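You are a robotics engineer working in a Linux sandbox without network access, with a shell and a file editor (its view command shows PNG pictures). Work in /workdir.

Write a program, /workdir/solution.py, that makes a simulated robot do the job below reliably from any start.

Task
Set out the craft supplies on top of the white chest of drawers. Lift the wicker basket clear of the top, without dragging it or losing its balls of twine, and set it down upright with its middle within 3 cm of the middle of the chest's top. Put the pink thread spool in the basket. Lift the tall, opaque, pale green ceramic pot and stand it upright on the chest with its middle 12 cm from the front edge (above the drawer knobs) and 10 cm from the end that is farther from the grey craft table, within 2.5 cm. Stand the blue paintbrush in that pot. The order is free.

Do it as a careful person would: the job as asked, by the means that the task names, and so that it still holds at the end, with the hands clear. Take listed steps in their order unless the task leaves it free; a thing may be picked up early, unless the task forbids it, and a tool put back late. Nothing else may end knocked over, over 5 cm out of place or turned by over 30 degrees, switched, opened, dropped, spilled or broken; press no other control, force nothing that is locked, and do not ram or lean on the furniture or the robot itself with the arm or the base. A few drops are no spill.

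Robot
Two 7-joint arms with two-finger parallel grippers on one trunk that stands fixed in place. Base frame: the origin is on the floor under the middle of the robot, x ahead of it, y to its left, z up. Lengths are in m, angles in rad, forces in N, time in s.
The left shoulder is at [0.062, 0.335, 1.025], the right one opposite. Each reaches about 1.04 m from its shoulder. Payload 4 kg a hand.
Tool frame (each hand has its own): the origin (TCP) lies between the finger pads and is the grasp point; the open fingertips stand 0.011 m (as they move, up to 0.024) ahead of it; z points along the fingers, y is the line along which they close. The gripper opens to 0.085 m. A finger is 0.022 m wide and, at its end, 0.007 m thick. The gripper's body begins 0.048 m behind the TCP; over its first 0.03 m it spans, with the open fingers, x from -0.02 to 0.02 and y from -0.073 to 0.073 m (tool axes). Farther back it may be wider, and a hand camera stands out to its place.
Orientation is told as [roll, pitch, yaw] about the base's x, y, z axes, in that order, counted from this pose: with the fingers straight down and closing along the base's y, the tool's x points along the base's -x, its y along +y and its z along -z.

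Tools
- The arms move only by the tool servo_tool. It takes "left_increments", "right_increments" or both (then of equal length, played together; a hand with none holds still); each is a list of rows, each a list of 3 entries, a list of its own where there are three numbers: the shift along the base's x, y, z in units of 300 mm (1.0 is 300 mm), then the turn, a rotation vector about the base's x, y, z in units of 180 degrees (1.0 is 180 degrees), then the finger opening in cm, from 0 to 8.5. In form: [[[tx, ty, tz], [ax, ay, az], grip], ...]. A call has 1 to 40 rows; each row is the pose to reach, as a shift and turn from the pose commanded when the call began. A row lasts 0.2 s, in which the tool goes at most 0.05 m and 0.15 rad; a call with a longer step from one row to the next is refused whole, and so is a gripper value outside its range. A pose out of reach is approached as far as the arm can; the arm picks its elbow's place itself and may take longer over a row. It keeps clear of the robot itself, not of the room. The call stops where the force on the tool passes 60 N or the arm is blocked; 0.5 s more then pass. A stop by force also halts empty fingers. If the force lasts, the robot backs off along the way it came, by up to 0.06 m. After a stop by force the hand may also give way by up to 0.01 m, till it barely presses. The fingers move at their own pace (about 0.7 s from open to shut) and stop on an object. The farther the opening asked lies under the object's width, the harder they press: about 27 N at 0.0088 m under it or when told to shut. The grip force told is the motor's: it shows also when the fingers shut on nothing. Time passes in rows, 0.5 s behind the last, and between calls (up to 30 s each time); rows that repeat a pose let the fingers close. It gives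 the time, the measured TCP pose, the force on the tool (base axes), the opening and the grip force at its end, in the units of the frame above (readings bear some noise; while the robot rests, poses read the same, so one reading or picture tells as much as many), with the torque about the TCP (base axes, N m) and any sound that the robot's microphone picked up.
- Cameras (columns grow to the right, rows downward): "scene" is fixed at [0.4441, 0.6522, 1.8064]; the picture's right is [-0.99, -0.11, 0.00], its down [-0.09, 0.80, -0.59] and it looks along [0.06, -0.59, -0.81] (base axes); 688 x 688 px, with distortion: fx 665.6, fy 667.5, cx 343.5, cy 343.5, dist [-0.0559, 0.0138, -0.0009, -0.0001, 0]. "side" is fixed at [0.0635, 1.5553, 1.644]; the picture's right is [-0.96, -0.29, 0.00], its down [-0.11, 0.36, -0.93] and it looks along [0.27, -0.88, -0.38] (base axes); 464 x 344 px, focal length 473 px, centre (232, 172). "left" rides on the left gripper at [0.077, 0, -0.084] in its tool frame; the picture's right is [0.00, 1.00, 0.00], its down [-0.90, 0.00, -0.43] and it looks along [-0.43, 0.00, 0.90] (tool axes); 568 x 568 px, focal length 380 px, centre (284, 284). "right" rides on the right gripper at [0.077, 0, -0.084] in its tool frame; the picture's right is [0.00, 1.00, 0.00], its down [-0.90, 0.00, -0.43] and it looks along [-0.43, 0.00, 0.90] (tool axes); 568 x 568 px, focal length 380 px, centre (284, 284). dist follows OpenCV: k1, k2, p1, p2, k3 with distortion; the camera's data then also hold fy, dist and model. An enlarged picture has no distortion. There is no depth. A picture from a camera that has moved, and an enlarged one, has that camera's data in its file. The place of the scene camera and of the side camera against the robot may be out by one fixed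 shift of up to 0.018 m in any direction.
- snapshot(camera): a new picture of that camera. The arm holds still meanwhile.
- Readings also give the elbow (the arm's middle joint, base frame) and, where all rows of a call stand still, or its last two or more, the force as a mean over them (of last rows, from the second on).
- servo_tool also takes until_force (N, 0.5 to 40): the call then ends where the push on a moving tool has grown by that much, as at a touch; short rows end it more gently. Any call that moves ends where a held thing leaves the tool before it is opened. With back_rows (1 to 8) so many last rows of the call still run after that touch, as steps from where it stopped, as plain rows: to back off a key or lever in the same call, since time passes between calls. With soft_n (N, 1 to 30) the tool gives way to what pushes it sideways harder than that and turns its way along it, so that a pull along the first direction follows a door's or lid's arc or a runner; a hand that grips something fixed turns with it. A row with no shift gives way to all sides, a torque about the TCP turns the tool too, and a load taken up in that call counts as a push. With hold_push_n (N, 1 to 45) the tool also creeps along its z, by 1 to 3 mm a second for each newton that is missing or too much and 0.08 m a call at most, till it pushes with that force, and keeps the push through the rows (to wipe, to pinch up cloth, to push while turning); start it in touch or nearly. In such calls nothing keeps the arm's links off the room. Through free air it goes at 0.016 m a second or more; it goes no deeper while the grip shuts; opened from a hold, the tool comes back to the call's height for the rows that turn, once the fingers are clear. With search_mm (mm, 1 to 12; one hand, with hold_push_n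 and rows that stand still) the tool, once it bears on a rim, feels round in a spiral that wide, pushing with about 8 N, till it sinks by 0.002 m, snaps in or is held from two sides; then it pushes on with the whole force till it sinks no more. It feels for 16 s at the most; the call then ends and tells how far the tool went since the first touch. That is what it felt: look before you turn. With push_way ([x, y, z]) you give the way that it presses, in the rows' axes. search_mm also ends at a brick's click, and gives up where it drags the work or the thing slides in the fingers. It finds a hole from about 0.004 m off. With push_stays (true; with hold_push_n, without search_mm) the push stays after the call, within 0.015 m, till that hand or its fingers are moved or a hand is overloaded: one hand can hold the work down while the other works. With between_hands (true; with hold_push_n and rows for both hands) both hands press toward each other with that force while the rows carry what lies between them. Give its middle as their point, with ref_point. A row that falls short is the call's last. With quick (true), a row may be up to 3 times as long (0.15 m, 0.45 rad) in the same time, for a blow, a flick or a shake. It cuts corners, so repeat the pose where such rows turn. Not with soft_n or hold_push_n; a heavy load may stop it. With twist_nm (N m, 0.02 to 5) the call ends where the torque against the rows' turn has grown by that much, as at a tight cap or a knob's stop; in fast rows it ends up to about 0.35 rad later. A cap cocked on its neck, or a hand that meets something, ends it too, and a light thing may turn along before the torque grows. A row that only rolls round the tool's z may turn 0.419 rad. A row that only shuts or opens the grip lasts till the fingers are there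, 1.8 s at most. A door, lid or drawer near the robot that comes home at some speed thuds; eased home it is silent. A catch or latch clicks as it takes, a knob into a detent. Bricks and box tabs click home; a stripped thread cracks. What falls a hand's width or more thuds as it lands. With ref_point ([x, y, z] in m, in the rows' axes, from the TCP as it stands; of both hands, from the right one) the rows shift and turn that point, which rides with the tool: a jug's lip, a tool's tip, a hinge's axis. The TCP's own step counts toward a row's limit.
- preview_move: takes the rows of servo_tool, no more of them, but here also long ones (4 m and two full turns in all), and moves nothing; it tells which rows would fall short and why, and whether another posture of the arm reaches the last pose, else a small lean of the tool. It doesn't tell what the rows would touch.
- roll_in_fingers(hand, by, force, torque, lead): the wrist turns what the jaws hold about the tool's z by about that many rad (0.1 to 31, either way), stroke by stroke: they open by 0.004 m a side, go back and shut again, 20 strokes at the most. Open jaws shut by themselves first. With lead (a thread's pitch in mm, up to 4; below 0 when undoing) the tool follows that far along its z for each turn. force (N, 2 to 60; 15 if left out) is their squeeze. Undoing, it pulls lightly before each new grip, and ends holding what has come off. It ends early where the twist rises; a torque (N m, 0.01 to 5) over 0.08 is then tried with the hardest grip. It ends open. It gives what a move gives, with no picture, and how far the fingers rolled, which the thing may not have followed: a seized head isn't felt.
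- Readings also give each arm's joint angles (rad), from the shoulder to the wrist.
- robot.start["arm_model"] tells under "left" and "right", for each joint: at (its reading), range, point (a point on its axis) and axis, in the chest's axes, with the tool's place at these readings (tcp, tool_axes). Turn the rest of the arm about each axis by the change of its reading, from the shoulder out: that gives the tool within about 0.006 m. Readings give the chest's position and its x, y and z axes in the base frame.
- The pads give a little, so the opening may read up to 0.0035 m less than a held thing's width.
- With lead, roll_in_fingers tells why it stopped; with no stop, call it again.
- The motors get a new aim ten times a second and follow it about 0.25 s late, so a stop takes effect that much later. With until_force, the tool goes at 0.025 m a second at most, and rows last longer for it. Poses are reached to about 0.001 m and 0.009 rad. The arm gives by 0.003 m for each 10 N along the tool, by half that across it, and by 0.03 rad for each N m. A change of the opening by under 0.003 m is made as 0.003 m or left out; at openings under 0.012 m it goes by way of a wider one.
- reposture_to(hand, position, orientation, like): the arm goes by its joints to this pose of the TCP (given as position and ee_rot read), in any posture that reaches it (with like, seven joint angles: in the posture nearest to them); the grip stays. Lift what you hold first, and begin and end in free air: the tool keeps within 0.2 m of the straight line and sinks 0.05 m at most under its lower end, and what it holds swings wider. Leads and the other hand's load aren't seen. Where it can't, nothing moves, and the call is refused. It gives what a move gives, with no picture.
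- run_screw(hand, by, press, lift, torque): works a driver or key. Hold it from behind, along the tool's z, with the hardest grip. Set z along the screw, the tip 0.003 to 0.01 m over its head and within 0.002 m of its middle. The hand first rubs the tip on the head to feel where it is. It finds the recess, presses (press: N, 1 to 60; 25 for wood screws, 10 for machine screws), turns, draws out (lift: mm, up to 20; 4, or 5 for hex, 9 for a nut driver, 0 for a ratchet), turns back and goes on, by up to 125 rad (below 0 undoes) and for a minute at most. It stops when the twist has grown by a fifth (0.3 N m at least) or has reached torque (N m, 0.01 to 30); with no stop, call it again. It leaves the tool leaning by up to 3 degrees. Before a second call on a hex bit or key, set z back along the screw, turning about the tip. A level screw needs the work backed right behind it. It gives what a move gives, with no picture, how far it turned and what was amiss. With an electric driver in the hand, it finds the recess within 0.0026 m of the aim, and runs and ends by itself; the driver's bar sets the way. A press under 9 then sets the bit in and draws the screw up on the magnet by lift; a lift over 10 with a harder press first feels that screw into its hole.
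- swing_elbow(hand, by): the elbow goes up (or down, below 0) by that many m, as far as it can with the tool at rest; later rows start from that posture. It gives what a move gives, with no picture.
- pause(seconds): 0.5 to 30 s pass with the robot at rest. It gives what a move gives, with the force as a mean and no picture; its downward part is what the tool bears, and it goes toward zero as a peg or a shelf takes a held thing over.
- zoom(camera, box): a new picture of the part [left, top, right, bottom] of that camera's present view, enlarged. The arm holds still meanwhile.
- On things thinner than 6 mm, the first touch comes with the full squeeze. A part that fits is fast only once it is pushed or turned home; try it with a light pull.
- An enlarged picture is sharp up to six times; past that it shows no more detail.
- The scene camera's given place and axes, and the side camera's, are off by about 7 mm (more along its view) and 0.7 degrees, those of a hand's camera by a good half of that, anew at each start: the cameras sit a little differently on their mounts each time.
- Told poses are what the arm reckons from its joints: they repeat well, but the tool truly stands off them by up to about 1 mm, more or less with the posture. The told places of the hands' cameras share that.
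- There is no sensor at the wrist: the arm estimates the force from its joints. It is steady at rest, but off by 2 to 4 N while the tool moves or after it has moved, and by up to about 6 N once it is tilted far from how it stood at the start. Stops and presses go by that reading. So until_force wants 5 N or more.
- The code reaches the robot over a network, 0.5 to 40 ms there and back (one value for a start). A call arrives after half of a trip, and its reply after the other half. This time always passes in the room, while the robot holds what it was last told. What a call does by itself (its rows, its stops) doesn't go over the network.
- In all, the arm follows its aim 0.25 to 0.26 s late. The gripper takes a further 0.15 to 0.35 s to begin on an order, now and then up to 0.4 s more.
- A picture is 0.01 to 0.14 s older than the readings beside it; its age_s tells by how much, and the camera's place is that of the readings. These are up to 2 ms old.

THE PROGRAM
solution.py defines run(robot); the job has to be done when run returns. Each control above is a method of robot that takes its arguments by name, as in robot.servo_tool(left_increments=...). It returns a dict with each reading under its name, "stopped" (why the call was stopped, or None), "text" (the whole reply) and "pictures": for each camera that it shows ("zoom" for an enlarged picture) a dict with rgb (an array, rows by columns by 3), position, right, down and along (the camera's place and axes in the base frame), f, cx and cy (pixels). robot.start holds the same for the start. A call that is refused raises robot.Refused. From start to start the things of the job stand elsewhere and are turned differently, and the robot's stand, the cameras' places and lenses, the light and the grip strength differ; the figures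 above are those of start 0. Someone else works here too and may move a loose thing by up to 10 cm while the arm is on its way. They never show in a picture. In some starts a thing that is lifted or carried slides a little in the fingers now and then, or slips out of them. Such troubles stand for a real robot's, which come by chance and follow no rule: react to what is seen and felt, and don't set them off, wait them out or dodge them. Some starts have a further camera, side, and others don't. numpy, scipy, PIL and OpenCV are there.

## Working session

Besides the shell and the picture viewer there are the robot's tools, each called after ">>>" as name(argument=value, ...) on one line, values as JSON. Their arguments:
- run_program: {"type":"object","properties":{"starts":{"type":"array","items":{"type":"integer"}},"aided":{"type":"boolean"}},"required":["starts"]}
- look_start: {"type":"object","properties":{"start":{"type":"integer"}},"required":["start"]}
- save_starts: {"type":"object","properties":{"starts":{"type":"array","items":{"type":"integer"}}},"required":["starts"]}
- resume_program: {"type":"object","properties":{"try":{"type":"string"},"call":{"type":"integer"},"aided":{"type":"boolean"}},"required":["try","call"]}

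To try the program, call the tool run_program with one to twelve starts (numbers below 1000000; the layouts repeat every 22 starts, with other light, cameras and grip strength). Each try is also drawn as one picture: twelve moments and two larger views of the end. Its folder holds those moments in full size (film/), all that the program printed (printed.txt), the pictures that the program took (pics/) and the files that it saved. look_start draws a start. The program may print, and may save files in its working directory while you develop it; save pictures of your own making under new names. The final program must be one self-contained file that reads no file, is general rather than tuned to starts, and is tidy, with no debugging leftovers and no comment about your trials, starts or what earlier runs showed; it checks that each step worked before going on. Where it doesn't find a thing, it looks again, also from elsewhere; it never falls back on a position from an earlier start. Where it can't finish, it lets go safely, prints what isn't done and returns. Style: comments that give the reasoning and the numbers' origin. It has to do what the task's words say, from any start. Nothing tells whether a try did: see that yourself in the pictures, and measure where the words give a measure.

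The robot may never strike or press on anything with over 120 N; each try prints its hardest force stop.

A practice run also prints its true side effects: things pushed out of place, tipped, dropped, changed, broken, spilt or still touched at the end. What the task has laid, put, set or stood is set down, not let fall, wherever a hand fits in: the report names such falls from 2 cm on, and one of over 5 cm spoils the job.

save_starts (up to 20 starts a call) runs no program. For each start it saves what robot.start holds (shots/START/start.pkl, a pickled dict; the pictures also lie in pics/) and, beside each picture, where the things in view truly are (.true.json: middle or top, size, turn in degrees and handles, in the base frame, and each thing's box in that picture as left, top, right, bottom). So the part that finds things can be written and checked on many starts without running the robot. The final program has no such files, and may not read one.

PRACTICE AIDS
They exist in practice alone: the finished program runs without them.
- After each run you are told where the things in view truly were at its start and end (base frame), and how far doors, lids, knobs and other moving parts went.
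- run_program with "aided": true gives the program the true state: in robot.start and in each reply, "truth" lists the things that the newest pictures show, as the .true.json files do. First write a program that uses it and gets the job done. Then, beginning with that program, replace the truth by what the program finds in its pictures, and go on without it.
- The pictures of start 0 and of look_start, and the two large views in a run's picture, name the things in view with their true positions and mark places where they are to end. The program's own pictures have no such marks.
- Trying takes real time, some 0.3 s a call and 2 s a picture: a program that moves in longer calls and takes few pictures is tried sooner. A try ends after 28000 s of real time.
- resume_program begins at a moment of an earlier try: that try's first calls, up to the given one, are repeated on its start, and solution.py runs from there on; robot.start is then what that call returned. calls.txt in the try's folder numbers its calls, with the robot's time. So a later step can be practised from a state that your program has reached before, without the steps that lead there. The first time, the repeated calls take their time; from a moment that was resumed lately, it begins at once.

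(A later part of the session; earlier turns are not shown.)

```bash
cd /workdir; cat src/35_planner.py
```

```text
# ---------------------------------------------------------------- planning

Grasp = namedtuple("Grasp", "hand pose hold")
Berth = namedtuple("Berth", "above pose away")      # tool poses before, at and after setting down

# The opening on the way in, the widths that tell a good hold, the opening that lets go, and the
# first lift. The pot's clears a lying brush; each is low, so that a slip does no harm.
Hold = namedtuple("Hold", "name opening widths release lift")
HOLDS = {"spool": Hold("spool", 0.055, (0.012, 0.036), 0.038, 0.02),
         "pot": Hold("pot", OPEN, (0.064, 0.079), OPEN, 0.04),
         "brush": Hold("brush", 0.024, (0.003, 0.014), 0.03, 0.03),
         "basket": Hold("basket", 0.05, (0.003, 0.016), 0.05, 0.045)}
SPOOL_BY_ITS_ENDS = Hold("spool", 0.066, (0.036, 0.052), 0.054, 0.02)
STAND_OFF = 0.10    # from here the hand camera has the grasp point in the middle of its picture
ROOMY = 0.02        # a gap that leaves nothing to wish for


def other(hand):
    return HANDS[hand == "left"]


def hold_on(name, held):
    return SPOOL_BY_ITS_ENDS if name == "spool" and abs(held.axis[1]) > 0.7 else HOLDS[name]


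def is_rolled(pose):
    """Whether one finger stands higher than the other."""
    return abs(pose[1][2, 1]) > 0.1


def clamped(held):
    """A thing's place in the hand once the fingers have centred it and turned it square."""
    return Thing(held.centre * [1, 0, 1], unit(held.axis * ([0, 1, 0] if abs(held.axis[1]) > 0.7 else [1, 0, 1])))


def pot_grasps(pot):
    """Groups of (awkwardness, pose), the usual group first; likewise for the spool and the brush.

    Just under the rim, so that the pot hangs from the pads. These reach 0.017 m further down,
    which is less than the lift: a pot that slips leaves the fingers, and is not dragged along.
    The tilt keeps the palm off the rim, and the arm within reach of the chest's far end.
    """
    place = pot.centre + (POT_HEIGHT / 2 - 0.012) * pot.axis
    for tilt in np.radians([40, 30, 50]):
        yield [(1 - np.cos(azimuth), (place, tool_axes(azimuth, tilt))) for azimuth in np.radians(np.arange(-120, 121, 15))]


def spool_grasps(spool):
    """In the fingertips and tilted little, to fit between the basket's wall and the balls.

    A lying spool is so light that it turns square in fingers that come up to 20 degrees askew.
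    """
    if standing(spool):
        ways = [(azimuth, 0.0) for azimuth in np.radians(np.arange(-120, 121, 15))]
        point, depth = spool.centre + 0.008 * UP, tip_reach(0.028) - 0.012
    else:
        ways = [(bearing(spool.axis) + quarter * np.pi / 2 + 0.35 * skew, 3 * (quarter % 2) + 2 * abs(skew))
                for quarter in range(4) for skew in (0, 1, -1)]
        point, depth = spool.centre, tip_reach(0.028) - 0.006
    for tilt in np.radians([14, 24, 34, 6, 45]):
        yield [(awkward + 1 - np.cos(azimuth), backed((point, tool_axes(azimuth, tilt)), depth))
               for azimuth, awkward in ways if np.cos(azimuth) > -0.51]


def brush_grasps(brush):
    """With the fingertips at the top, 0.145 m from the handle's end: the pot is 0.11 m high.

    The fingers point toward that end or straight down, so the hand will be over the pot. A roll
    of 12 degrees about the brush adds reach, and still lets the upper finger get below its
    middle. A hold nearer to the end serves only to bring the brush out of a tight place; within
    0.085 m of the end the handle is under 6 mm thick, too thin for the fingertips.
    """
    tip, outer = tip_reach(HOLDS["brush"].opening), HOLDS["brush"].opening / 2 + 0.007
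    for roll, reach, tilt in itertools.product((0.0, 0.21, -0.21), (0.145, 0.11, 0.085), np.radians([15, 30, 0, -15, -30])):
        point, group = brush.centre + (reach - BRUSH_LENGTH / 2) * brush.axis, []
        for awkward, side in ((0.0, 1), (2.5, -1)):
            axes = turn(roll * brush.axis) @ tool_axes(bearing(side * brush.axis), -side * tilt)
            place = point - axes @ [0.011 * np.sign(side * tilt), 0.0, tip]
            lowest = place[2] + tip * axes[2, 2] - np.abs(axes[2, :2]) @ [0.011, outer]
            group.append((awkward, backed((place, axes), (lowest - point[2] + BRUSH_RADIUS) / axes[2, 2])))
        yield group


def poses_for(held, target, spins):
    """Tool poses that put a held thing at the target, spun about its own axis."""
    upright = onto(held.axis, target.axis)
    for spin in np.linspace(0, 2 * np.pi, spins, endpoint=False):
        axes = turn(target.axis * spin) @ upright
        yield target.centre - axes @ held.centre, axes


def low_paths(start, goal, laps):
    """Paths that keep a load low, where a slip does no harm, and rise only at the last; latest first."""
    spun = turn((split_axes(goal[1])[2] - split_axes(start[1])[2]) * UP) @ start[1]
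    for share in np.linspace(1, 0, int(apart(start[0], goal[0]) / 0.02) + 1):
        x, y, _ = start[0] + share * (goal[0] - start[0])
        low, high = (np.array([x, y, start[0][2]]), spun), (np.array([x, y, goal[0][2]]), goal[1])
        yield line(start, low, laps) + chain([low, high, goal], step=0.04)


def high_paths(start, goal, laps):
    """The straight path, then paths that go up, over and down; lowest first."""
    yield line(start, goal, laps)
    for height in max(start[0][2], goal[0][2]) + np.array([0.0, 0.05, 0.11, 0.18]):
        a, b = [(np.r_[place[:2], height], axes) for place, axes in (start, goal)]
        yield line(start, a) + line(a, b, laps) + line(b, goal)


def rim_grasps(basket, tilt, stagger):
    """Both hands astride the rim of the two short ends, rolled to the wall's flare.

    With a stagger, the line between the hands still runs through the basket's middle.
    """
    flare = np.arctan2(BASKET_RIM[0] - BASKET_FOOT[0], RIM_HEIGHT)
    return {hand: (to_base(basket, [side * stagger, side * (BASKET_RIM[0] - 0.001), RIM_HEIGHT - 0.006]),
                   turn(-side * flare * basket.axis) @ tool_axes(bearing(basket.axis), tilt))
            for hand, side in zip(HANDS, (1, -1))}


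def basket_stations(basket, goal):
    """The basket's places from here to the goal, 0.015 m apart, turning square on the way."""
    swing = np.arcsin(np.cross(basket.axis, goal.axis)[2])
    count = int((apart(basket.centre, goal.centre) + abs(swing) * BASKET_RIM[0]) / 0.015) + 1
    return [Thing(basket.centre + (goal.centre - basket.centre) * share, turn(swing * share * UP) @ basket.axis)
            for share in np.linspace(0, 1, count + 1)]


def riding(pose, stations):
    """The poses of a hand that keeps its hold on the basket through these places."""
    place, axes = to_local(stations[0], pose[0]), level_axes(stations[0]) @ pose[1]
    return [(to_base(station, place), level_axes(station).T @ axes) for station in stations[1:]]


class Planner:
    """Finds grasps, places and paths that the arms can reach and that touch nothing else.

    A cargo maps the names of what a hand carries to their places in the tool frame.
    """

    def __init__(self, rig, world):
        self.rig, self.world = rig, world

    def is_clear(self, path, body, margin, skip=(), low=0):
        return self.world.clearance(np.array([placed(body, pose) for pose in path]), skip, low).min() >= margin

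    def trace(self, hand, joints, path, body, alone=False):
        """The joints at a path's end; None if it is out of reach, or too near the room or the other arm.

        A joint that has to turn three times as fast as the tool means that the wrist is nearly
        straight; there the controller would swing the elbow out instead.
        """
        links = []
        for pose in path:
            reached = self.rig.arms[hand].follow(joints, pose)
            if reached is None or np.abs(reached[0] - joints).max() > 0.33:
                return None
            joints = reached[0]
            links.append(link_spheres(reached[1]))
        if self.world.clearance(np.array(links)).min() < ROOMY:
            return None
        if not alone:
            own = np.concatenate(links + [placed(body, pose) for pose in path])[:, None]
            beside = self.rig.spheres(other(hand))
            if (np.linalg.norm(own[..., :3] - beside[:, :3], axis=-1) - own[..., 3] - beside[:, 3]).min() < 0.03:
                return None
        return joints

    def routes(self, hand, joints, start, goal, body, skip=(), loaded=False):
        """Free paths with their end joints: the hand spins the short way round, or else the long way."""
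        ends = self.world.clearance(np.array([placed(body, start), placed(body, goal)]), skip)
        margin = min(0.015, ends.min() - 0.001)
        spin = wrapped(split_axes(goal[1])[2] - split_axes(start[1])[2])
        for laps in (0, -np.sign(spin)) if abs(spin) > 1.2 else (0,):
            low, high = ((path for path in paths(start, goal, laps) if self.is_clear(path, body, margin, skip))
                         for paths in (low_paths, high_paths))
            for path in itertools.chain(itertools.islice(low, 0, 9 * loaded, 4), high):
                end = self.trace(hand, joints, path, body)
                if end is not None:
                    yield path, end
                    break

    def swing(self, hand, goal):
        """Postures between which the joints can turn evenly to the goal, or None.

        All joints turn together, or the wrist's three last or first. The arm keeps 0.03 m off
        all else, or comes no nearer.
        """
        def gap(joints):
            points, _, *pose = self.rig.arms[hand].forward(joints)
            return self.world.clearance(np.concatenate([link_spheres(points), placed(hand_spheres(OPEN), pose)]))

        start = self.rig.joints(hand)
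        for via in ([], [np.r_[goal[:4], start[4:]]], [np.r_[start[:4], goal[4:]]]):
            postures = [start, *via, goal]
            between = np.linspace(postures[:-1], postures[1:], 25).reshape(-1, 7)
            if min(map(gap, between)) >= min(0.03, gap(start) - 0.002):
                return postures
        return None

    def room(self, hand, poses, opening, skip):
        """The worth of tool poses: their least gap to all else, or twice the wrist's least ease."""
        swept = np.array([placed(hand_spheres(opening), pose) for pose in poses])
        return min(self.world.clearance(swept, skip, FINGERTIP_SPHERES).min(), ROOMY,
                   *[2 * self.rig.arms[hand].ease(pose) for pose in poses])

    def cargo(self, name, pose):
        cargo = {rider: in_hand(self.world.things[rider], pose) for rider in self.world.riders(name)}
        return {**cargo, name: clamped(cargo[name])}

    def way_to_berth(self, hand, joints, start, cargo, berths):
        """The first of the berths that the hand gets to, into and away from, with the path there."""
        (name, held), skip = next(iter(cargo.items())), tuple(cargo)
        hold = hold_on(name, held)
        empty = hand_spheres(hold.release)
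        body = np.concatenate([empty] + [thing_spheres(*rider) for rider in cargo.items()])
        for berth in berths(hand, start, hold, held):
            if self.room(hand, chain(berth), hold.release, skip) < 0:
                continue
            for path, end in self.routes(hand, joints, start, berth.above, body, skip, loaded=True):
                if self.trace(hand, end, chain(berth), empty) is not None:
                    return path, berth
        return None

    def way_to_grasp(self, name, berths, hands):
        """A grasp that the arm can reach and go on from to one of the berths, with the path to it.

        It is the first that leaves 0.01 m all round at both ends, else the one that leaves most.
        A rolled hold on the brush is shallow, so it is not trusted for the high carry to the pot.
        """
        rig, found = self.rig, []
        for grasp in self.grasps(name, self.world.things[name], hands):
            if berths == self.pot_berths and is_rolled(grasp.pose):
                continue
            (hand, pose, hold), cargo = grasp, self.cargo(name, grasp.pose)
            way_in = [backed(pose, STAND_OFF), pose, shifted(pose, hold.lift * UP)]
            for path, joints in self.routes(hand, rig.joints(hand), rig.pose(hand), way_in[0], hand_spheres(OPEN)):
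                joints = self.trace(hand, joints, chain(way_in), hand_spheres(hold.opening))
                onward = joints is not None and self.way_to_berth(hand, joints, way_in[-1], cargo, berths)
                if onward:
                    room = min(self.room(hand, way_in, hold.opening, (name,)),
                               self.room(hand, chain(onward[1]), hold.release, tuple(cargo)))
                    if room >= 0.01:
                        return grasp, path
                    found.append((room, (grasp, path)))
                    break
        if not found:
            raise NoWay(f"no way to move the {name}")
        return best_first(found)[0]

    def brush_can_follow(self):
        """Whether the brush could still be taken and stood in the pot once that is at its goal."""
        ahead = Planner(self.rig, World())
        ahead.world.chest, ahead.world.things = self.world.chest, dict(self.world.things, pot=self.world.pot_goal())
        try:
            return bool(ahead.way_to_grasp("brush", ahead.pot_berths, ("right",)))
        except NoWay:
            return False

    def grasps(self, name, thing, hands):
        """Grasps that touch nothing else: for each hand the best two of each group, the best first."""
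        groups = list({"pot": pot_grasps, "spool": spool_grasps, "brush": brush_grasps}[name](thing))
        ranked = []
        for hand, (rank, group) in itertools.product(hands, enumerate(groups)):
            options = []
            for awkward, pose in group:
                hold = hold_on(name, in_hand(thing, pose))
                way_in = [backed(pose, back) for back in np.linspace(STAND_OFF, 0, 5)] + [shifted(pose, hold.lift * UP)]
                room = self.room(hand, way_in, hold.opening, (name,))
                if room > 0.002:
                    worth = min(room, 0.012) - 0.001 * (rank + awkward + 3 * hands.index(hand))
                    options.append((worth, Grasp(hand, pose, hold)))
            ranked += sorted(options, key=lambda entry: -entry[0])[:2]
        return best_first(ranked)

    def goal_berths(self, hand, start, hold, held):
        """The pot at its goal, with the hand turned any way that is free."""
        goal, skip = self.world.pot_goal(), self.world.riders("pot")
        if self.world.clearance(thing_spheres("pot", goal), skip, low=None) < 0.01:
            return []
        ranked = [(self.room(hand, [pose, backed(pose, STAND_OFF)], OPEN, skip) + 0.2 * self.rig.arms[hand].ease(pose)
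                   - 0.005 * np.linalg.norm(turn_between(start[1], pose[1])),
                   Berth(shifted(pose, hold.lift * UP), pose, backed(pose, STAND_OFF)))
                  for pose in poses_for(held, goal, 24)]
        return best_first(ranked)[:6]

    def basket_berths(self, hand, start, hold, held):
        """The spool on the basket's floor, standing or lying as it did, between the balls."""
        world, arm, basket = self.world, self.rig.arms[hand], self.world.things["basket"]
        axis, upright, skip = start[1] @ held.axis, standing(from_hand(held, start)), ("spool",)
        level = onto(axis, UP if upright else heading(bearing(axis))) @ start[1]
        if hold == SPOOL_BY_ITS_ENDS:
            level = tool_axes(0.0, 0.4)
        height = BASKET_FLOOR + (SPOOL_HEIGHT / 2 if upright else SPOOL_RADIUS)
        spots = to_base(basket, [(x, y, height) for x in np.arange(-0.07, 0.071, 0.005)
                                 for y in np.arange(-0.13, 0.131, 0.005)])
        needed = SPOOL_RADIUS if upright else SPOOL_HEIGHT / 2
        spots = spots[world.clearance(np.c_[spots, np.full(len(spots), needed)][:, None], skip, None) > 0.012]
        ranked = []
        for azimuth in bearing(basket.axis) + np.radians(np.arange(-105, 106, 15)) if len(spots) else ():
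            axes = turn((azimuth - bearing(level[:, 0])) * UP) @ level
            places = spots - axes @ held.centre
            column = np.concatenate([placed(hand_spheres(hold.release), (rise * UP, axes)) for rise in (0, 0.03)])
            gaps = world.clearance(column + np.c_[places, np.zeros(len(places))][:, None], skip, FINGERTIP_SPHERES)
            eases = arm.ease((places + 0.03 * UP, axes))
            worths = (np.minimum(np.minimum(gaps, ROOMY), 2 * eases)
                      - 0.01 * np.linalg.norm(places[:, :2] - start[0][:2], axis=1))
            pose = places[worths.argmax()], axes
            # Higher up, the hand may have to lean more to stay within the arm's reach.
            for lean in (0.0, 0.2, 0.4):
                above = pose[0] + (RIM_HEIGHT + 0.015) * UP, turn(lean * axes[:, 1]) @ axes
                if arm.ease(above) > 0.005:
                    ranked.append((worths.max() - 0.002 * lean, Berth(above, pose, above)))
        return best_first(ranked)[:8]

    def pot_berths(self, hand, start, hold, held):
        """The brush on the pot's floor, bristles up, leaning 15 degrees away from the basket's place.

        The hand comes from the front, so that the other one's camera gets it from the side.
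        """
        world, pot = self.world, self.world.things["pot"]
        floor = pot.centre + (POT_FLOOR - POT_HEIGHT / 2) * UP
        lean, ranked = np.radians(15), []
        for away in bearing(world.chest.axis) + np.radians([-90, -60, -30, 0, -120]):
            axis = np.cos(lean) * UP + np.sin(lean) * heading(away)
            target = Thing(floor - 0.01 * heading(away) + axis * BRUSH_LENGTH / 2, axis)
            for pose in poses_for(held, target, 24):
                if not -1.2 < bearing(pose[1][:, 2]) - bearing(world.chest.axis) < 0.3:
                    continue
                berth = Berth(shifted(pose, (POT_HEIGHT + 0.025) * UP + 0.01 * heading(away)), pose, backed(pose, 0.07))
                worth = (min(self.room(hand, berth, hold.release, ("brush",)), 0.012) - 0.01 * pose[1][2, 2]
                         - 0.002 * np.linalg.norm(turn_between(start[1], pose[1])))
                ranked.append((worth, berth))
        return best_first(ranked)[:10]

    def spare_berths(self, hand, start, hold, held):
        """Free places on the top, out of the other steps' way if there are such.

        A brush is laid with its bristles toward the front, as the right hand takes it easily.
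        """
        world, name, ranked = self.world, hold.name, []
        skip = world.riders(name)
        lying = name == "brush" or name == "spool" and not standing(from_hand(held, start))
        height = CYLINDERS[name][0] if lying else CYLINDERS[name][1] / 2
        handy = to_base(world.chest, [-0.09, -0.12, 0] if name == "brush" else [-0.18, 0.1, 0])
        axes = [heading(bearing(world.chest.axis) + angle) for angle in np.radians([150, 180, 120, 210])] if lying else [UP]
        for x, y, axis in itertools.product(np.arange(-0.18, 0.1, 0.03), np.arange(-0.33, 0.34, 0.03), axes):
            target = Thing(to_base(world.chest, [x, y, height]), axis)
            spheres = thing_spheres(name, target)
            if world.over_top(spheres[:, :3], 0.02).all():
                room = min(world.clearance(spheres, skip, None), 0.06,
                           (thing_distance(spheres[:, :3], "pot", world.pot_goal()) - spheres[:, 3]).min())
                if room > 0.02:
                    ranked.append((room - 0.2 * apart(target.centre, handy), target))
        berths = []
        for target in best_first(ranked)[:6]:
            poses = [(self.room(hand, [pose], hold.release, skip) - pose[1][2, 2]
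                      - 0.005 * np.linalg.norm(turn_between(start[1], pose[1])), pose)
                     for pose in poses_for(held, target, 72 if lying else 12)]
            pose = best_first(poses)[0]
            berths.append(Berth(shifted(pose, hold.lift * UP), pose, backed(pose, 0.07)))
        return berths

    def way_for_basket(self):
        """The two grasps and the lift with which the hands can bring the basket to the middle.

        It passes 0.03 m over a spool or a brush that is in its way, but not over the pot.
        """
        rig, world, hold = self.rig, self.world, HOLDS["basket"]
        basket, skip, lift = world.things["basket"], world.riders("basket"), hold.lift
        stations, body = basket_stations(basket, world.chest), hand_spheres(hold.opening)
        for name in set(world.things) - set(skip):
            spheres = thing_spheres(name, world.things[name])
            gaps = [(basket_wall_offset(spheres[:, :3], station)[0] - spheres[:, 3]).min() for station in stations]
            if min(gaps) < min(0.015, gaps[0] - 0.001):
                lift = max(lift, (spheres[:, 2] + spheres[:, 3]).max() - TOP + 0.03)
            if gaps[-1] < 0.008 or lift > 0.08:
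                raise NoWay(f"the {name} is in the basket's way")

        def passes(hand, pose):
            stand_off, carried = backed(pose, STAND_OFF), riding(shifted(pose, lift * UP), stations)
            down = shifted(carried[-1], -lift * UP)
            path = chain([stand_off, pose, carried[0]]) + carried + chain([carried[-1], down, backed(down, STAND_OFF)])
            return self.is_clear(path, body, 0.005, skip) and any(
                self.trace(hand, end, path, body, alone=True) is not None
                for _, end in self.routes(hand, rig.joints(hand), rig.pose(hand), stand_off, hand_spheres(OPEN)))

        ranked = []
        for tilt, stagger in itertools.product(np.radians([25, 30, 35, 40, 45, 50]), (0.0, 0.02, 0.04, 0.06, -0.03)):
            poses = rim_grasps(basket, tilt, stagger)
            ease = min(rig.arms[hand].ease(shifted(pose, lift * UP)) for hand, pose in poses.items())
            ranked.append((min(ease, ROOMY) - 0.02 * tilt - 0.1 * abs(stagger), poses))
        for poses in best_first(ranked):
            if all(passes(hand, pose) for hand, pose in poses.items()):
                return poses, lift
        raise NoWay("no way to move the basket")
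```

>>> run_program(starts=[43,45,33,49,54,42])

```text
start 43: the program ran to its end; ended at 295 s after 144 calls; force stops 0; side effects: none; picture: runs/017_start43/film.png
truly, at the start (base frame, m): wicker basket middle [0.74, 0.169, 0.925], turned -90.0 degrees; chest of drawers top top [0.66, 0.0, 0.86], turned -90.0 degrees; thread spool middle [0.553, 0.345, 0.881], turned 95.0 degrees; brush pot middle [0.498, 0.269, 0.915], turned 1.0 degrees; art brush middle [0.621, -0.169, 0.865], turned -173.0 degrees
truly, at the end (base frame, m): wicker basket middle [0.661, -0.001, 0.925], turned -90.0 degrees; chest of drawers top top [0.66, 0.0, 0.86], turned -90.0 degrees; thread spool middle [0.716, 0.107, 0.889], turned 141.0 degrees; brush pot middle [0.554, -0.299, 0.915], turned -46.0 degrees; art brush middle [0.565, -0.319, 0.963], turned -62.0 degrees
truly, parts that move: wide daylight lamp switch turns from -14 (shut) to 14 (open) degrees: 14 at the start, 14 to 14 on the way, 14 at the end; top chest drawer slides from 0 (shut) to 343 (open) mm: 0 at the start, 0 to 0 on the way, 0 at the end; second chest drawer slides from 0 (shut) to 343 (open) mm: 0 at the start, 0 to 0 on the way, 0 at the end
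Setback: the spool has been moved.
Setback: the right hand has no hold on the brush.

start 45: the program ran to its end; ended at 277 s after 139 calls; force stops 0; side effects: none; picture: runs/017_start45/film.png
truly, at the start (base frame, m): wicker basket middle [0.84, 0.265, 0.925], turned -90.0 degrees; chest of drawers top top [0.76, 0.0, 0.86], turned -90.0 degrees; thread spool middle [0.571, 0.131, 0.881], turned -180.0 degrees; brush pot middle [0.613, 0.299, 0.915], turned 92.0 degrees; art brush middle [0.599, -0.295, 0.865], turned -89.0 degrees
truly, at the end (base frame, m): wicker basket middle [0.76, 0.004, 0.925], turned -90.0 degrees; chest of drawers top top [0.76, 0.0, 0.86], turned -90.0 degrees; thread spool middle [0.726, 0.02, 0.889], turned 136.0 degrees; brush pot middle [0.657, -0.299, 0.915], turned 47.0 degrees; art brush middle [0.67, -0.318, 0.963], turned -62.0 degrees
truly, parts that move: top chest drawer slides from 0 (shut) to 343 (open) mm: 0 at the start, 0 to 0 on the way, 0 at the end; second chest drawer slides from 0 (shut) to 343 (open) mm: 0 at the start, 0 to 0 on the way, 0 at the end; wide daylight lamp switch turns from -14 (shut) to 14 (open) degrees: 14 at the start, 14 to 14 on the way, 14 at the end

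start 33: the program ran to its end; ended at 295 s after 153 calls; force stops 0; side effects: none; picture: runs/017_start33/film.png
truly, at the start (base frame, m): wicker basket middle [0.79, 0.265, 0.925], turned -90.0 degrees; chest of drawers top top [0.71, 0.0, 0.86], turned -90.0 degrees; thread spool middle [0.497, 0.234, 0.881], turned -176.0 degrees; brush pot middle [0.585, 0.336, 0.915], turned 133.0 degrees; art brush middle [0.575, -0.128, 0.865], turned -46.0 degrees
truly, at the end (base frame, m): wicker basket middle [0.71, -0.006, 0.925], turned -90.0 degrees; chest of drawers top top [0.71, 0.0, 0.86], turned -90.0 degrees; thread spool middle [0.762, 0.105, 0.889], turned -128.0 degrees; brush pot middle [0.605, -0.302, 0.915], turned 32.0 degrees; art brush middle [0.616, -0.321, 0.964], turned -62.0 degrees
truly, parts that move: top chest drawer slides from 0 (shut) to 343 (open) mm: 0 at the start, 0 to 0 on the way, 0 at the end; second chest drawer slides from 0 (shut) to 343 (open) mm: 0 at the start, 0 to 0 on the way, 0 at the end; wide daylight lamp switch turns from -14 (shut) to 14 (open) degrees: 14 at the start, 14 to 14 on the way, 14 at the end
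Setback: the left hand has no hold on the pot.
Setback: the left hand has no hold on the pot.

start 49: the program ran to its end; ended at 216 s after 112 calls; force stops 0; side effects: none; picture: runs/017_start49/film.png
truly, at the start (base frame, m): wicker basket middle [0.79, 0.251, 0.925], turned -90.0 degrees; chest of drawers top top [0.71, 0.0, 0.86], turned -90.0 degrees; thread spool middle [0.623, 0.24, 0.881], turned 170.0 degrees; brush pot middle [0.547, 0.306, 0.915], turned -3.0 degrees; art brush middle [0.526, -0.091, 0.865], turned 60.0 degrees
truly, at the end (base frame, m): wicker basket middle [0.707, 0.0, 0.925], turned -90.0 degrees; chest of drawers top top [0.71, 0.0, 0.86], turned -90.0 degrees; thread spool middle [0.786, 0.062, 0.882], turned 128.0 degrees; brush pot middle [0.604, -0.303, 0.915], turned -36.0 degrees; art brush middle [0.627, -0.308, 0.963], turned -3.0 degrees
truly, parts that move: top chest drawer slides from 0 (shut) to 343 (open) mm: 0 at the start, 0 to 0 on the way, 0 at the end; second chest drawer slides from 0 (shut) to 343 (open) mm: 0 at the start, 0 to 0 on the way, 0 at the end; wide daylight lamp switch turns from -14 (shut) to 14 (open) degrees: 14 at the start, 14 to 14 on the way, 14 at the end
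Setback: the left hand has no hold on the spool.

start 54: the program ran to its end; ended at 364 s after 173 calls; force stops 0; side effects: none; picture: runs/017_start54/film.png
truly, at the start (base frame, m): wicker basket middle [0.79, 0.24, 0.925], turned -90.0 degrees; chest of drawers top top [0.71, 0.0, 0.86], turned -90.0 degrees; thread spool middle [0.531, 0.0, 0.881], turned -162.0 degrees; brush pot middle [0.595, 0.361, 0.915], turned -180.0 degrees; art brush middle [0.553, -0.172, 0.865], turned 165.0 degrees
truly, at the end (base frame, m): wicker basket middle [0.711, -0.004, 0.925], turned -90.0 degrees; chest of drawers top top [0.71, 0.0, 0.86], turned -90.0 degrees; thread spool middle [0.772, 0.113, 0.882], turned 135.0 degrees; brush pot middle [0.608, -0.303, 0.915], turned 135.0 degrees; art brush middle [0.62, -0.322, 0.964], turned -62.0 degrees
truly, parts that move: top chest drawer slides from 0 (shut) to 343 (open) mm: 0 at the start, 0 to 0 on the way, 0 at the end; second chest drawer slides from 0 (shut) to 343 (open) mm: 0 at the start, 0 to 0 on the way, 0 at the end; wide daylight lamp switch turns from -14 (shut) to 14 (open) degrees: 14 at the start, 14 to 14 on the way, 14 at the end
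Setback: the left hand has no hold on the spool.
Setback: the brush has been moved.

start 42: the program ran to its end; ended at 216 s after 111 calls; force stops 0; side effects: none; picture: runs/017_start42/film.png
truly, at the start (base frame, m): wicker basket middle [0.84, 0.157, 0.925], turned -90.0 degrees; chest of drawers top top [0.76, 0.0, 0.86], turned -90.0 degrees; thread spool middle [0.601, 0.066, 0.881], turned -165.0 degrees; brush pot middle [0.636, 0.243, 0.915], turned 81.0 degrees; art brush middle [0.573, -0.183, 0.865], turned -96.0 degrees
truly, at the end (base frame, m): wicker basket middle [0.759, 0.0, 0.925], turned -90.0 degrees; chest of drawers top top [0.76, 0.0, 0.86], turned -90.0 degrees; thread spool middle [0.799, 0.119, 0.889], turned -135.0 degrees; brush pot middle [0.654, -0.3, 0.915], turned 36.0 degrees; art brush middle [0.663, -0.321, 0.963], turned -60.0 degrees
truly, parts that move: top chest drawer slides from 0 (shut) to 343 (open) mm: 0 at the start, 0 to 0 on the way, 0 at the end; second chest drawer slides from 0 (shut) to 343 (open) mm: 0 at the start, 0 to 0 on the way, 0 at the end; wide daylight lamp switch turns from -14 (shut) to 14 (open) degrees: 14 at the start, 14 to 14 on the way, 14 at the end
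```

```bash
cd /workdir; for s in 33 45 43; do echo "== $s"; grep -v "see#" runs/017_start$s/log.txt | cut -c1-260; done
```

```text
== 33
chest Thing(centre=array([ 0.7099, -0.0017,  0.86  ]), axis=array([1.    , 0.0007, 0.    ])) [array([-0.0028, -0.003 , -0.0032,  0.003 , -0.0015, -0.0052]), array([ 0.    , -0.0044,  0.0002,  0.004 ,  0.0017,  0.0004]), array([0., 0., 0., 0., 0., 0.])]
[19.2] grasp spool left [  0. -24.   0.] 0.055 basket_berths
[35.7] approach left spool 0.0006719126747459476
[37.7] grip spool [(0.0272, array([0.494 , 0.2336, 0.8995]))]
[38.9] berth spool [0.1316 0.3761 0.0475] [ 16.9515 -16.9994  44.9192] [ 25.043  -25.1137  44.9192] 23 0.010195321798757104
[44.5] berth spool [0.1316 0.3761 0.0475] [ 16.9515 -16.9994  44.9192] [ 25.043  -25.1137  44.9192] 3 0.010195321798757104
[54.2] set down early by 0.0004071934787589736 [([-0.6, 0.7, 0.9], 0.0272)]
[66.2] grasp pot left [  0. -40.   0.] 0.085 goal_berths
[82.2] approach left pot 0.0006694675297789703
[84.2] grip pot [(0.0732, array([0.5853, 0.336 , 0.9584]))]
[85.9] berth pot [-0.1051 -0.2999  0.0984] [-28.36 -28.36 -45.  ] [-28.36 -28.36 -45.  ] 24 0.02
[88.2] SETBACK the left hand has no hold on the pot stopped in row 8 (left hand): the held thing left the tool; the commanded pose is now the measured one [ 0.552  0.305  0.169  1.883  0.126  0.314 -0.25 ] [ 0.059 -0.227  0.003  1.155 -0.091  1.571  0.117]
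[103.7] grasp pot left [  0. -40.   0.] 0.085 goal_berths
[120.5] approach left pot 0.0005404821936963326
[122.4] grip pot [(0.0727, array([0.5992, 0.2354, 0.9584]))]
[124.0] berth pot [-0.1048 -0.3002  0.0984] [-28.3601 -28.3601 -45.    ] [-28.3601 -28.3601 -45.    ] 20 0.02
[125.8] SETBACK the left hand has no hold on the pot stopped in row 6 (left hand): the held thing left the tool; the commanded pose is now the measured one [ 0.298  0.398 -0.323  1.768  0.77   0.482 -0.934] [ 0.059 -0.227  0.003  1.155 -0.091  1.571  0.117]
[141.2] grasp pot left [  0. -40.   0.] 0.085 goal_berths
[160.1] approach left pot 0.00034182564630359975
[163.4] grip pot [(0.072, array([0.6071, 0.1831, 0.9584]))]
[164.9] berth pot [-0.1052 -0.2998  0.0984] [-28.1984 -28.1984 -45.    ] [-28.1984 -28.1984 -45.    ] 19 0.02
[169.3] berth pot [-0.1052 -0.2998  0.0984] [-28.1984 -28.1984 -45.    ] [-28.1984 -28.1984 -45.    ] 3 0.02
[175.8] set down early by 2.27690516968089e-05 [([-3.3, 0.9, -2.5], 0.072)]
[185.7] grasp brush right [ 10.7661  10.4446 -45.8683] 0.024 pot_berths
[204.2] approach left brush 0.0055656283244754036
[207.6] grip brush [(0.0092, array([ 0.5931, -0.147 ,  0.8876]))]
[208.9] berth brush [-0.1012 -0.3066  0.1504] [-52.3731 -29.4886 -60.4422] [-52.3731 -29.4886 -60.4422] 20 0.02
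   held [-0.023   0.      0.0295] [ 0.9664  0.     -0.2571] -> [-0.018   0.001   0.0258] [ 0.9472  0.0026 -0.3205] foot shift [7.1767 0.6569 3.4589]
[218.1] berth brush [-0.0988 -0.3083  0.145 ] [-49.5515 -26.754  -61.0173] [-49.5515 -26.754  -61.0173] 3 0.01518406396060151
[228.5] set down early by -0.0017254624554253247 [([-0.3, -1.5, 0.1], 0.0092)]
[244.9] basket [ -6.4257 -40.0811   2.5877] 0.045
[267.2] approach left basket 0.00124992280980629
[271.5] grip basket [(0.008, array([0.7916, 0.4381, 0.9782])), (0.008, array([0.7893, 0.0888, 0.9782]))]
[281.0] set down early by 0.014500754706234301 [([-1.7, -0.3, -0.6], 0.008), ([-0.6, -1.7, -3.9], 0.008)]
== 45
chest Thing(centre=array([0.7613, 0.0004, 0.86  ]), axis=array([1.    , 0.0016, 0.    ])) [array([-0.001 , -0.0013,  0.0059,  0.0066, -0.0025, -0.0014]), array([-0.0035,  0.0017,  0.0007,  0.0014, -0.0003, -0.0022]), array([0., 0., 0., 0., 0., 0.])]
[17.4] grasp spool left [  0. -14.   0.] 0.055 basket_berths
[36.8] approach left spool 0.0006960427855144
[38.8] grip spool [(0.0276, array([0.5691, 0.1316, 0.9   ]))]
[39.9] berth spool [0.0438 0.2814 0.048 ] [ -9.7545  -9.7734 -44.9445] [-17.8495 -17.8841 -44.9445] 18 0.00490420982881431
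[44.2] berth spool [0.0438 0.2814 0.048 ] [ -9.7545  -9.7734 -44.9445] [-17.8495 -17.8841 -44.9445] 3 0.00490420982881431
[53.8] set down early by 5.505288758681816e-05 [([-0.8, 2.4, 1.6], 0.0276)]
[63.0] grasp brush right [ 14.996    0.3445 -88.684 ] 0.024 spare_berths
[80.9] approach left brush 0.005252457780839093
[83.9] grip brush [(0.0093, array([ 0.6011, -0.3209,  0.8874]))]
[85.2] berth brush [-0.1141 -0.107   0.0274] [ -5.9136 -14.1176 149.832 ] [ -5.9136 -14.1176 149.832 ] 46 0.02
[96.0] berth brush [-0.1141 -0.107   0.0274] [ -5.9136 -14.1176 149.832 ] [ -5.9136 -14.1176 149.832 ] 3 0.02
[101.1] set down early by 0.00023914201786413153 [([-1.8, -0.1, -2.4], 0.0093)]
[113.5] grasp pot left [  0. -40.   0.] 0.085 goal_berths
[130.7] approach left pot 0.0006009515827698934
[132.9] grip pot [(0.0741, array([0.6141, 0.2993, 0.9584]))]
[134.4] berth pot [-0.1044 -0.3006  0.0984] [-28.482 -28.482 -45.   ] [-28.482 -28.482 -45.   ] 23 0.02
[139.6] berth pot [-0.1044 -0.3006  0.0984] [-28.482 -28.482 -45.   ] [-28.482 -28.482 -45.   ] 3 0.02
[145.9] set down early by -0.00029421555671092607 [([-0.7, 4.2, -1.2], 0.0741)]
[155.6] grasp brush right [ -7.4099 -13.042  150.3966] 0.024 pot_berths
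[177.1] approach left brush 0.005106280831631707
[180.0] grip brush [(0.0093, array([ 0.6491, -0.1055,  0.8873]))]
[181.3] berth brush [-0.111  -0.3061  0.1465] [-54.2051 -29.0954 -69.0351] [-54.2051 -29.0954 -69.0351] 52 0.015894084245413772
   held [-0.0198 -0.      0.0284] [ 0.9656  0.     -0.26  ] -> [-0.0172 -0.0011  0.0266] [ 0.9579 -0.0051 -0.287 ] foot shift [ 3.5006 -0.4865  1.2107]
[197.9] berth brush [-0.0992 -0.3046  0.1443] [-51.2175 -27.9058 -61.3139] [-51.2175 -27.9058 -61.3139] 6 0.0150190665831304
[209.2] set down early by -0.002258583800027053 [([-2.5, -1.5, -1.7], 0.0093)]
[225.1] basket [ -5.6382 -50.1025   3.4335] 0.045
[247.9] approach left basket 0.0004845723779868387
[251.9] grip basket [(0.0081, array([0.8416, 0.4403, 0.9777])), (0.0081, array([0.8427, 0.0912, 0.978 ]))]
[261.4] set down early by 0.013248168250390088 [([-3.2, 5.4, -3.5], 0.0081), ([-2.8, -3.5, -0.6], 0.0081)]
== 43
chest Thing(centre=array([ 0.6605, -0.0006,  0.86  ]), axis=array([ 1.   , -0.001,  0.   ])) [array([ 0.001 ,  0.0001,  0.003 ,  0.0042, -0.0013,  0.004 ]), array([-0.0009,  0.0033, -0.0001,  0.0061,  0.0147, -0.0013]), array([0., 0., 0., 0., 0., 0.])]
[17.8] grasp spool left [-13.523   -3.6235 -75.    ] 0.055 basket_berths
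[29.1] SETBACK the spool has been moved None [-0.077  0.49   0.209  1.56  -0.38   1.122  1.747] [ 0.094 -0.229  0.021  1.157 -0.075  1.567  0.106]
[40.5] NOWAY no way to move the spool
[40.5] grasp pot left [  0. -30.   0.] 0.085 goal_berths
[56.8] approach left pot 0.0007926338010375404
[58.9] grip pot [(0.072, array([0.4987, 0.2685, 0.9582]))]
[60.4] berth pot [-0.1049 -0.3001  0.0982] [-20.9867 -20.9867 -45.    ] [-20.9867 -20.9867 -45.    ] 22 0.02
[65.3] berth pot [-0.1049 -0.3001  0.0982] [-20.9867 -20.9867 -45.    ] [-20.9867 -20.9867 -45.    ] 3 0.02
[71.1] set down early by 0.003952012128436388 [([0.3, 1.1, -0.8], 0.072)]
[79.9] NOWAY no way to move the spool
[79.9] grasp brush right [   2.0112  -14.8646 -172.2947] 0.024 pot_berths
[103.1] approach left brush 0.005087406300199224
[105.9] grip brush [(0.0092, array([ 0.5955, -0.1717,  0.8871]))]
[107.3] berth brush [-0.1012 -0.3026  0.1476] [-52.419  -29.5228 -60.4629] [-52.419  -29.5228 -60.4629] 58 0.018677452109960687
[108.8] SETBACK the right hand has no hold on the brush stopped in row 4 (right hand): the held thing left the tool; the commanded pose is now the measured one [ 0.054 -0.23  -0.002  1.161 -0.089  1.564  0.117] [ 0.168  0.443 -0.22   1.407  0.173  1.049  2.855
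[125.2] NOWAY no way to move the spool
[125.2] grasp brush right [   2.0461  -14.8598 -172.1602] 0.024 pot_berths
[151.6] approach left brush 0.005142779573226042
[154.7] grip brush [(0.0092, array([ 0.595 , -0.1715,  0.8876]))]
[156.0] berth brush [-0.1015 -0.3027  0.1476] [-52.2928 -29.3912 -60.4997] [-52.2928 -29.3912 -60.4997] 58 0.018709000202557887
   held [-0.0203 -0.      0.0288] [ 0.9659  0.     -0.2591] -> [-0.0179 -0.0014  0.026 ] [ 0.9486  0.0056 -0.3166] foot shift [ 4.3564 -2.0011  3.6396]
[173.3] berth brush [-0.1009 -0.3058  0.1449] [-49.6497 -27.0665 -60.6946] [-49.6497 -27.0665 -60.6946] 3 0.01513731821686531
[184.5] set down early by -0.002408766729104367 [([1.2, -0.1, -0.9], 0.0092)]
[200.8] NOWAY no way to move the spool
[200.8] basket [ -7.0996 -25.0668   1.6634] 0.07299999999999993
[227.9] approach left basket 0.0007894119724665985
[231.4] grip basket [(0.008, array([0.7411, 0.3431, 0.9779])), (0.008, array([ 0.7391, -0.0059,  0.9775]))]
[240.6] set down early by 0.0021063815346104974 [([1.6, 1.4, -0.9], 0.008), ([0.1, -2.2, 0.3], 0.008)]
[251.7] grasp spool left [  0. -14.   0.] 0.055 basket_berths
[266.8] approach left spool 0.0005310837691639382
[268.9] grip spool [(0.0272, array([0.5914, 0.2666, 0.9002]))]
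[270.0] berth spool [0.0536 0.1066 0.0482] [ 9.8493 -9.9215 44.7907] [ 17.9225 -18.0539  44.7907] 19 0.013235291551190779
[274.5] berth spool [0.0536 0.1066 0.0482] [ 9.8493 -9.9215 44.7907] [ 17.9225 -18.0539  44.7907] 3 0.013235291551190709
[284.0] set down early by 0.00011849047346451994 [([1.1, 0.5, 1.1], 0.0272)]
```

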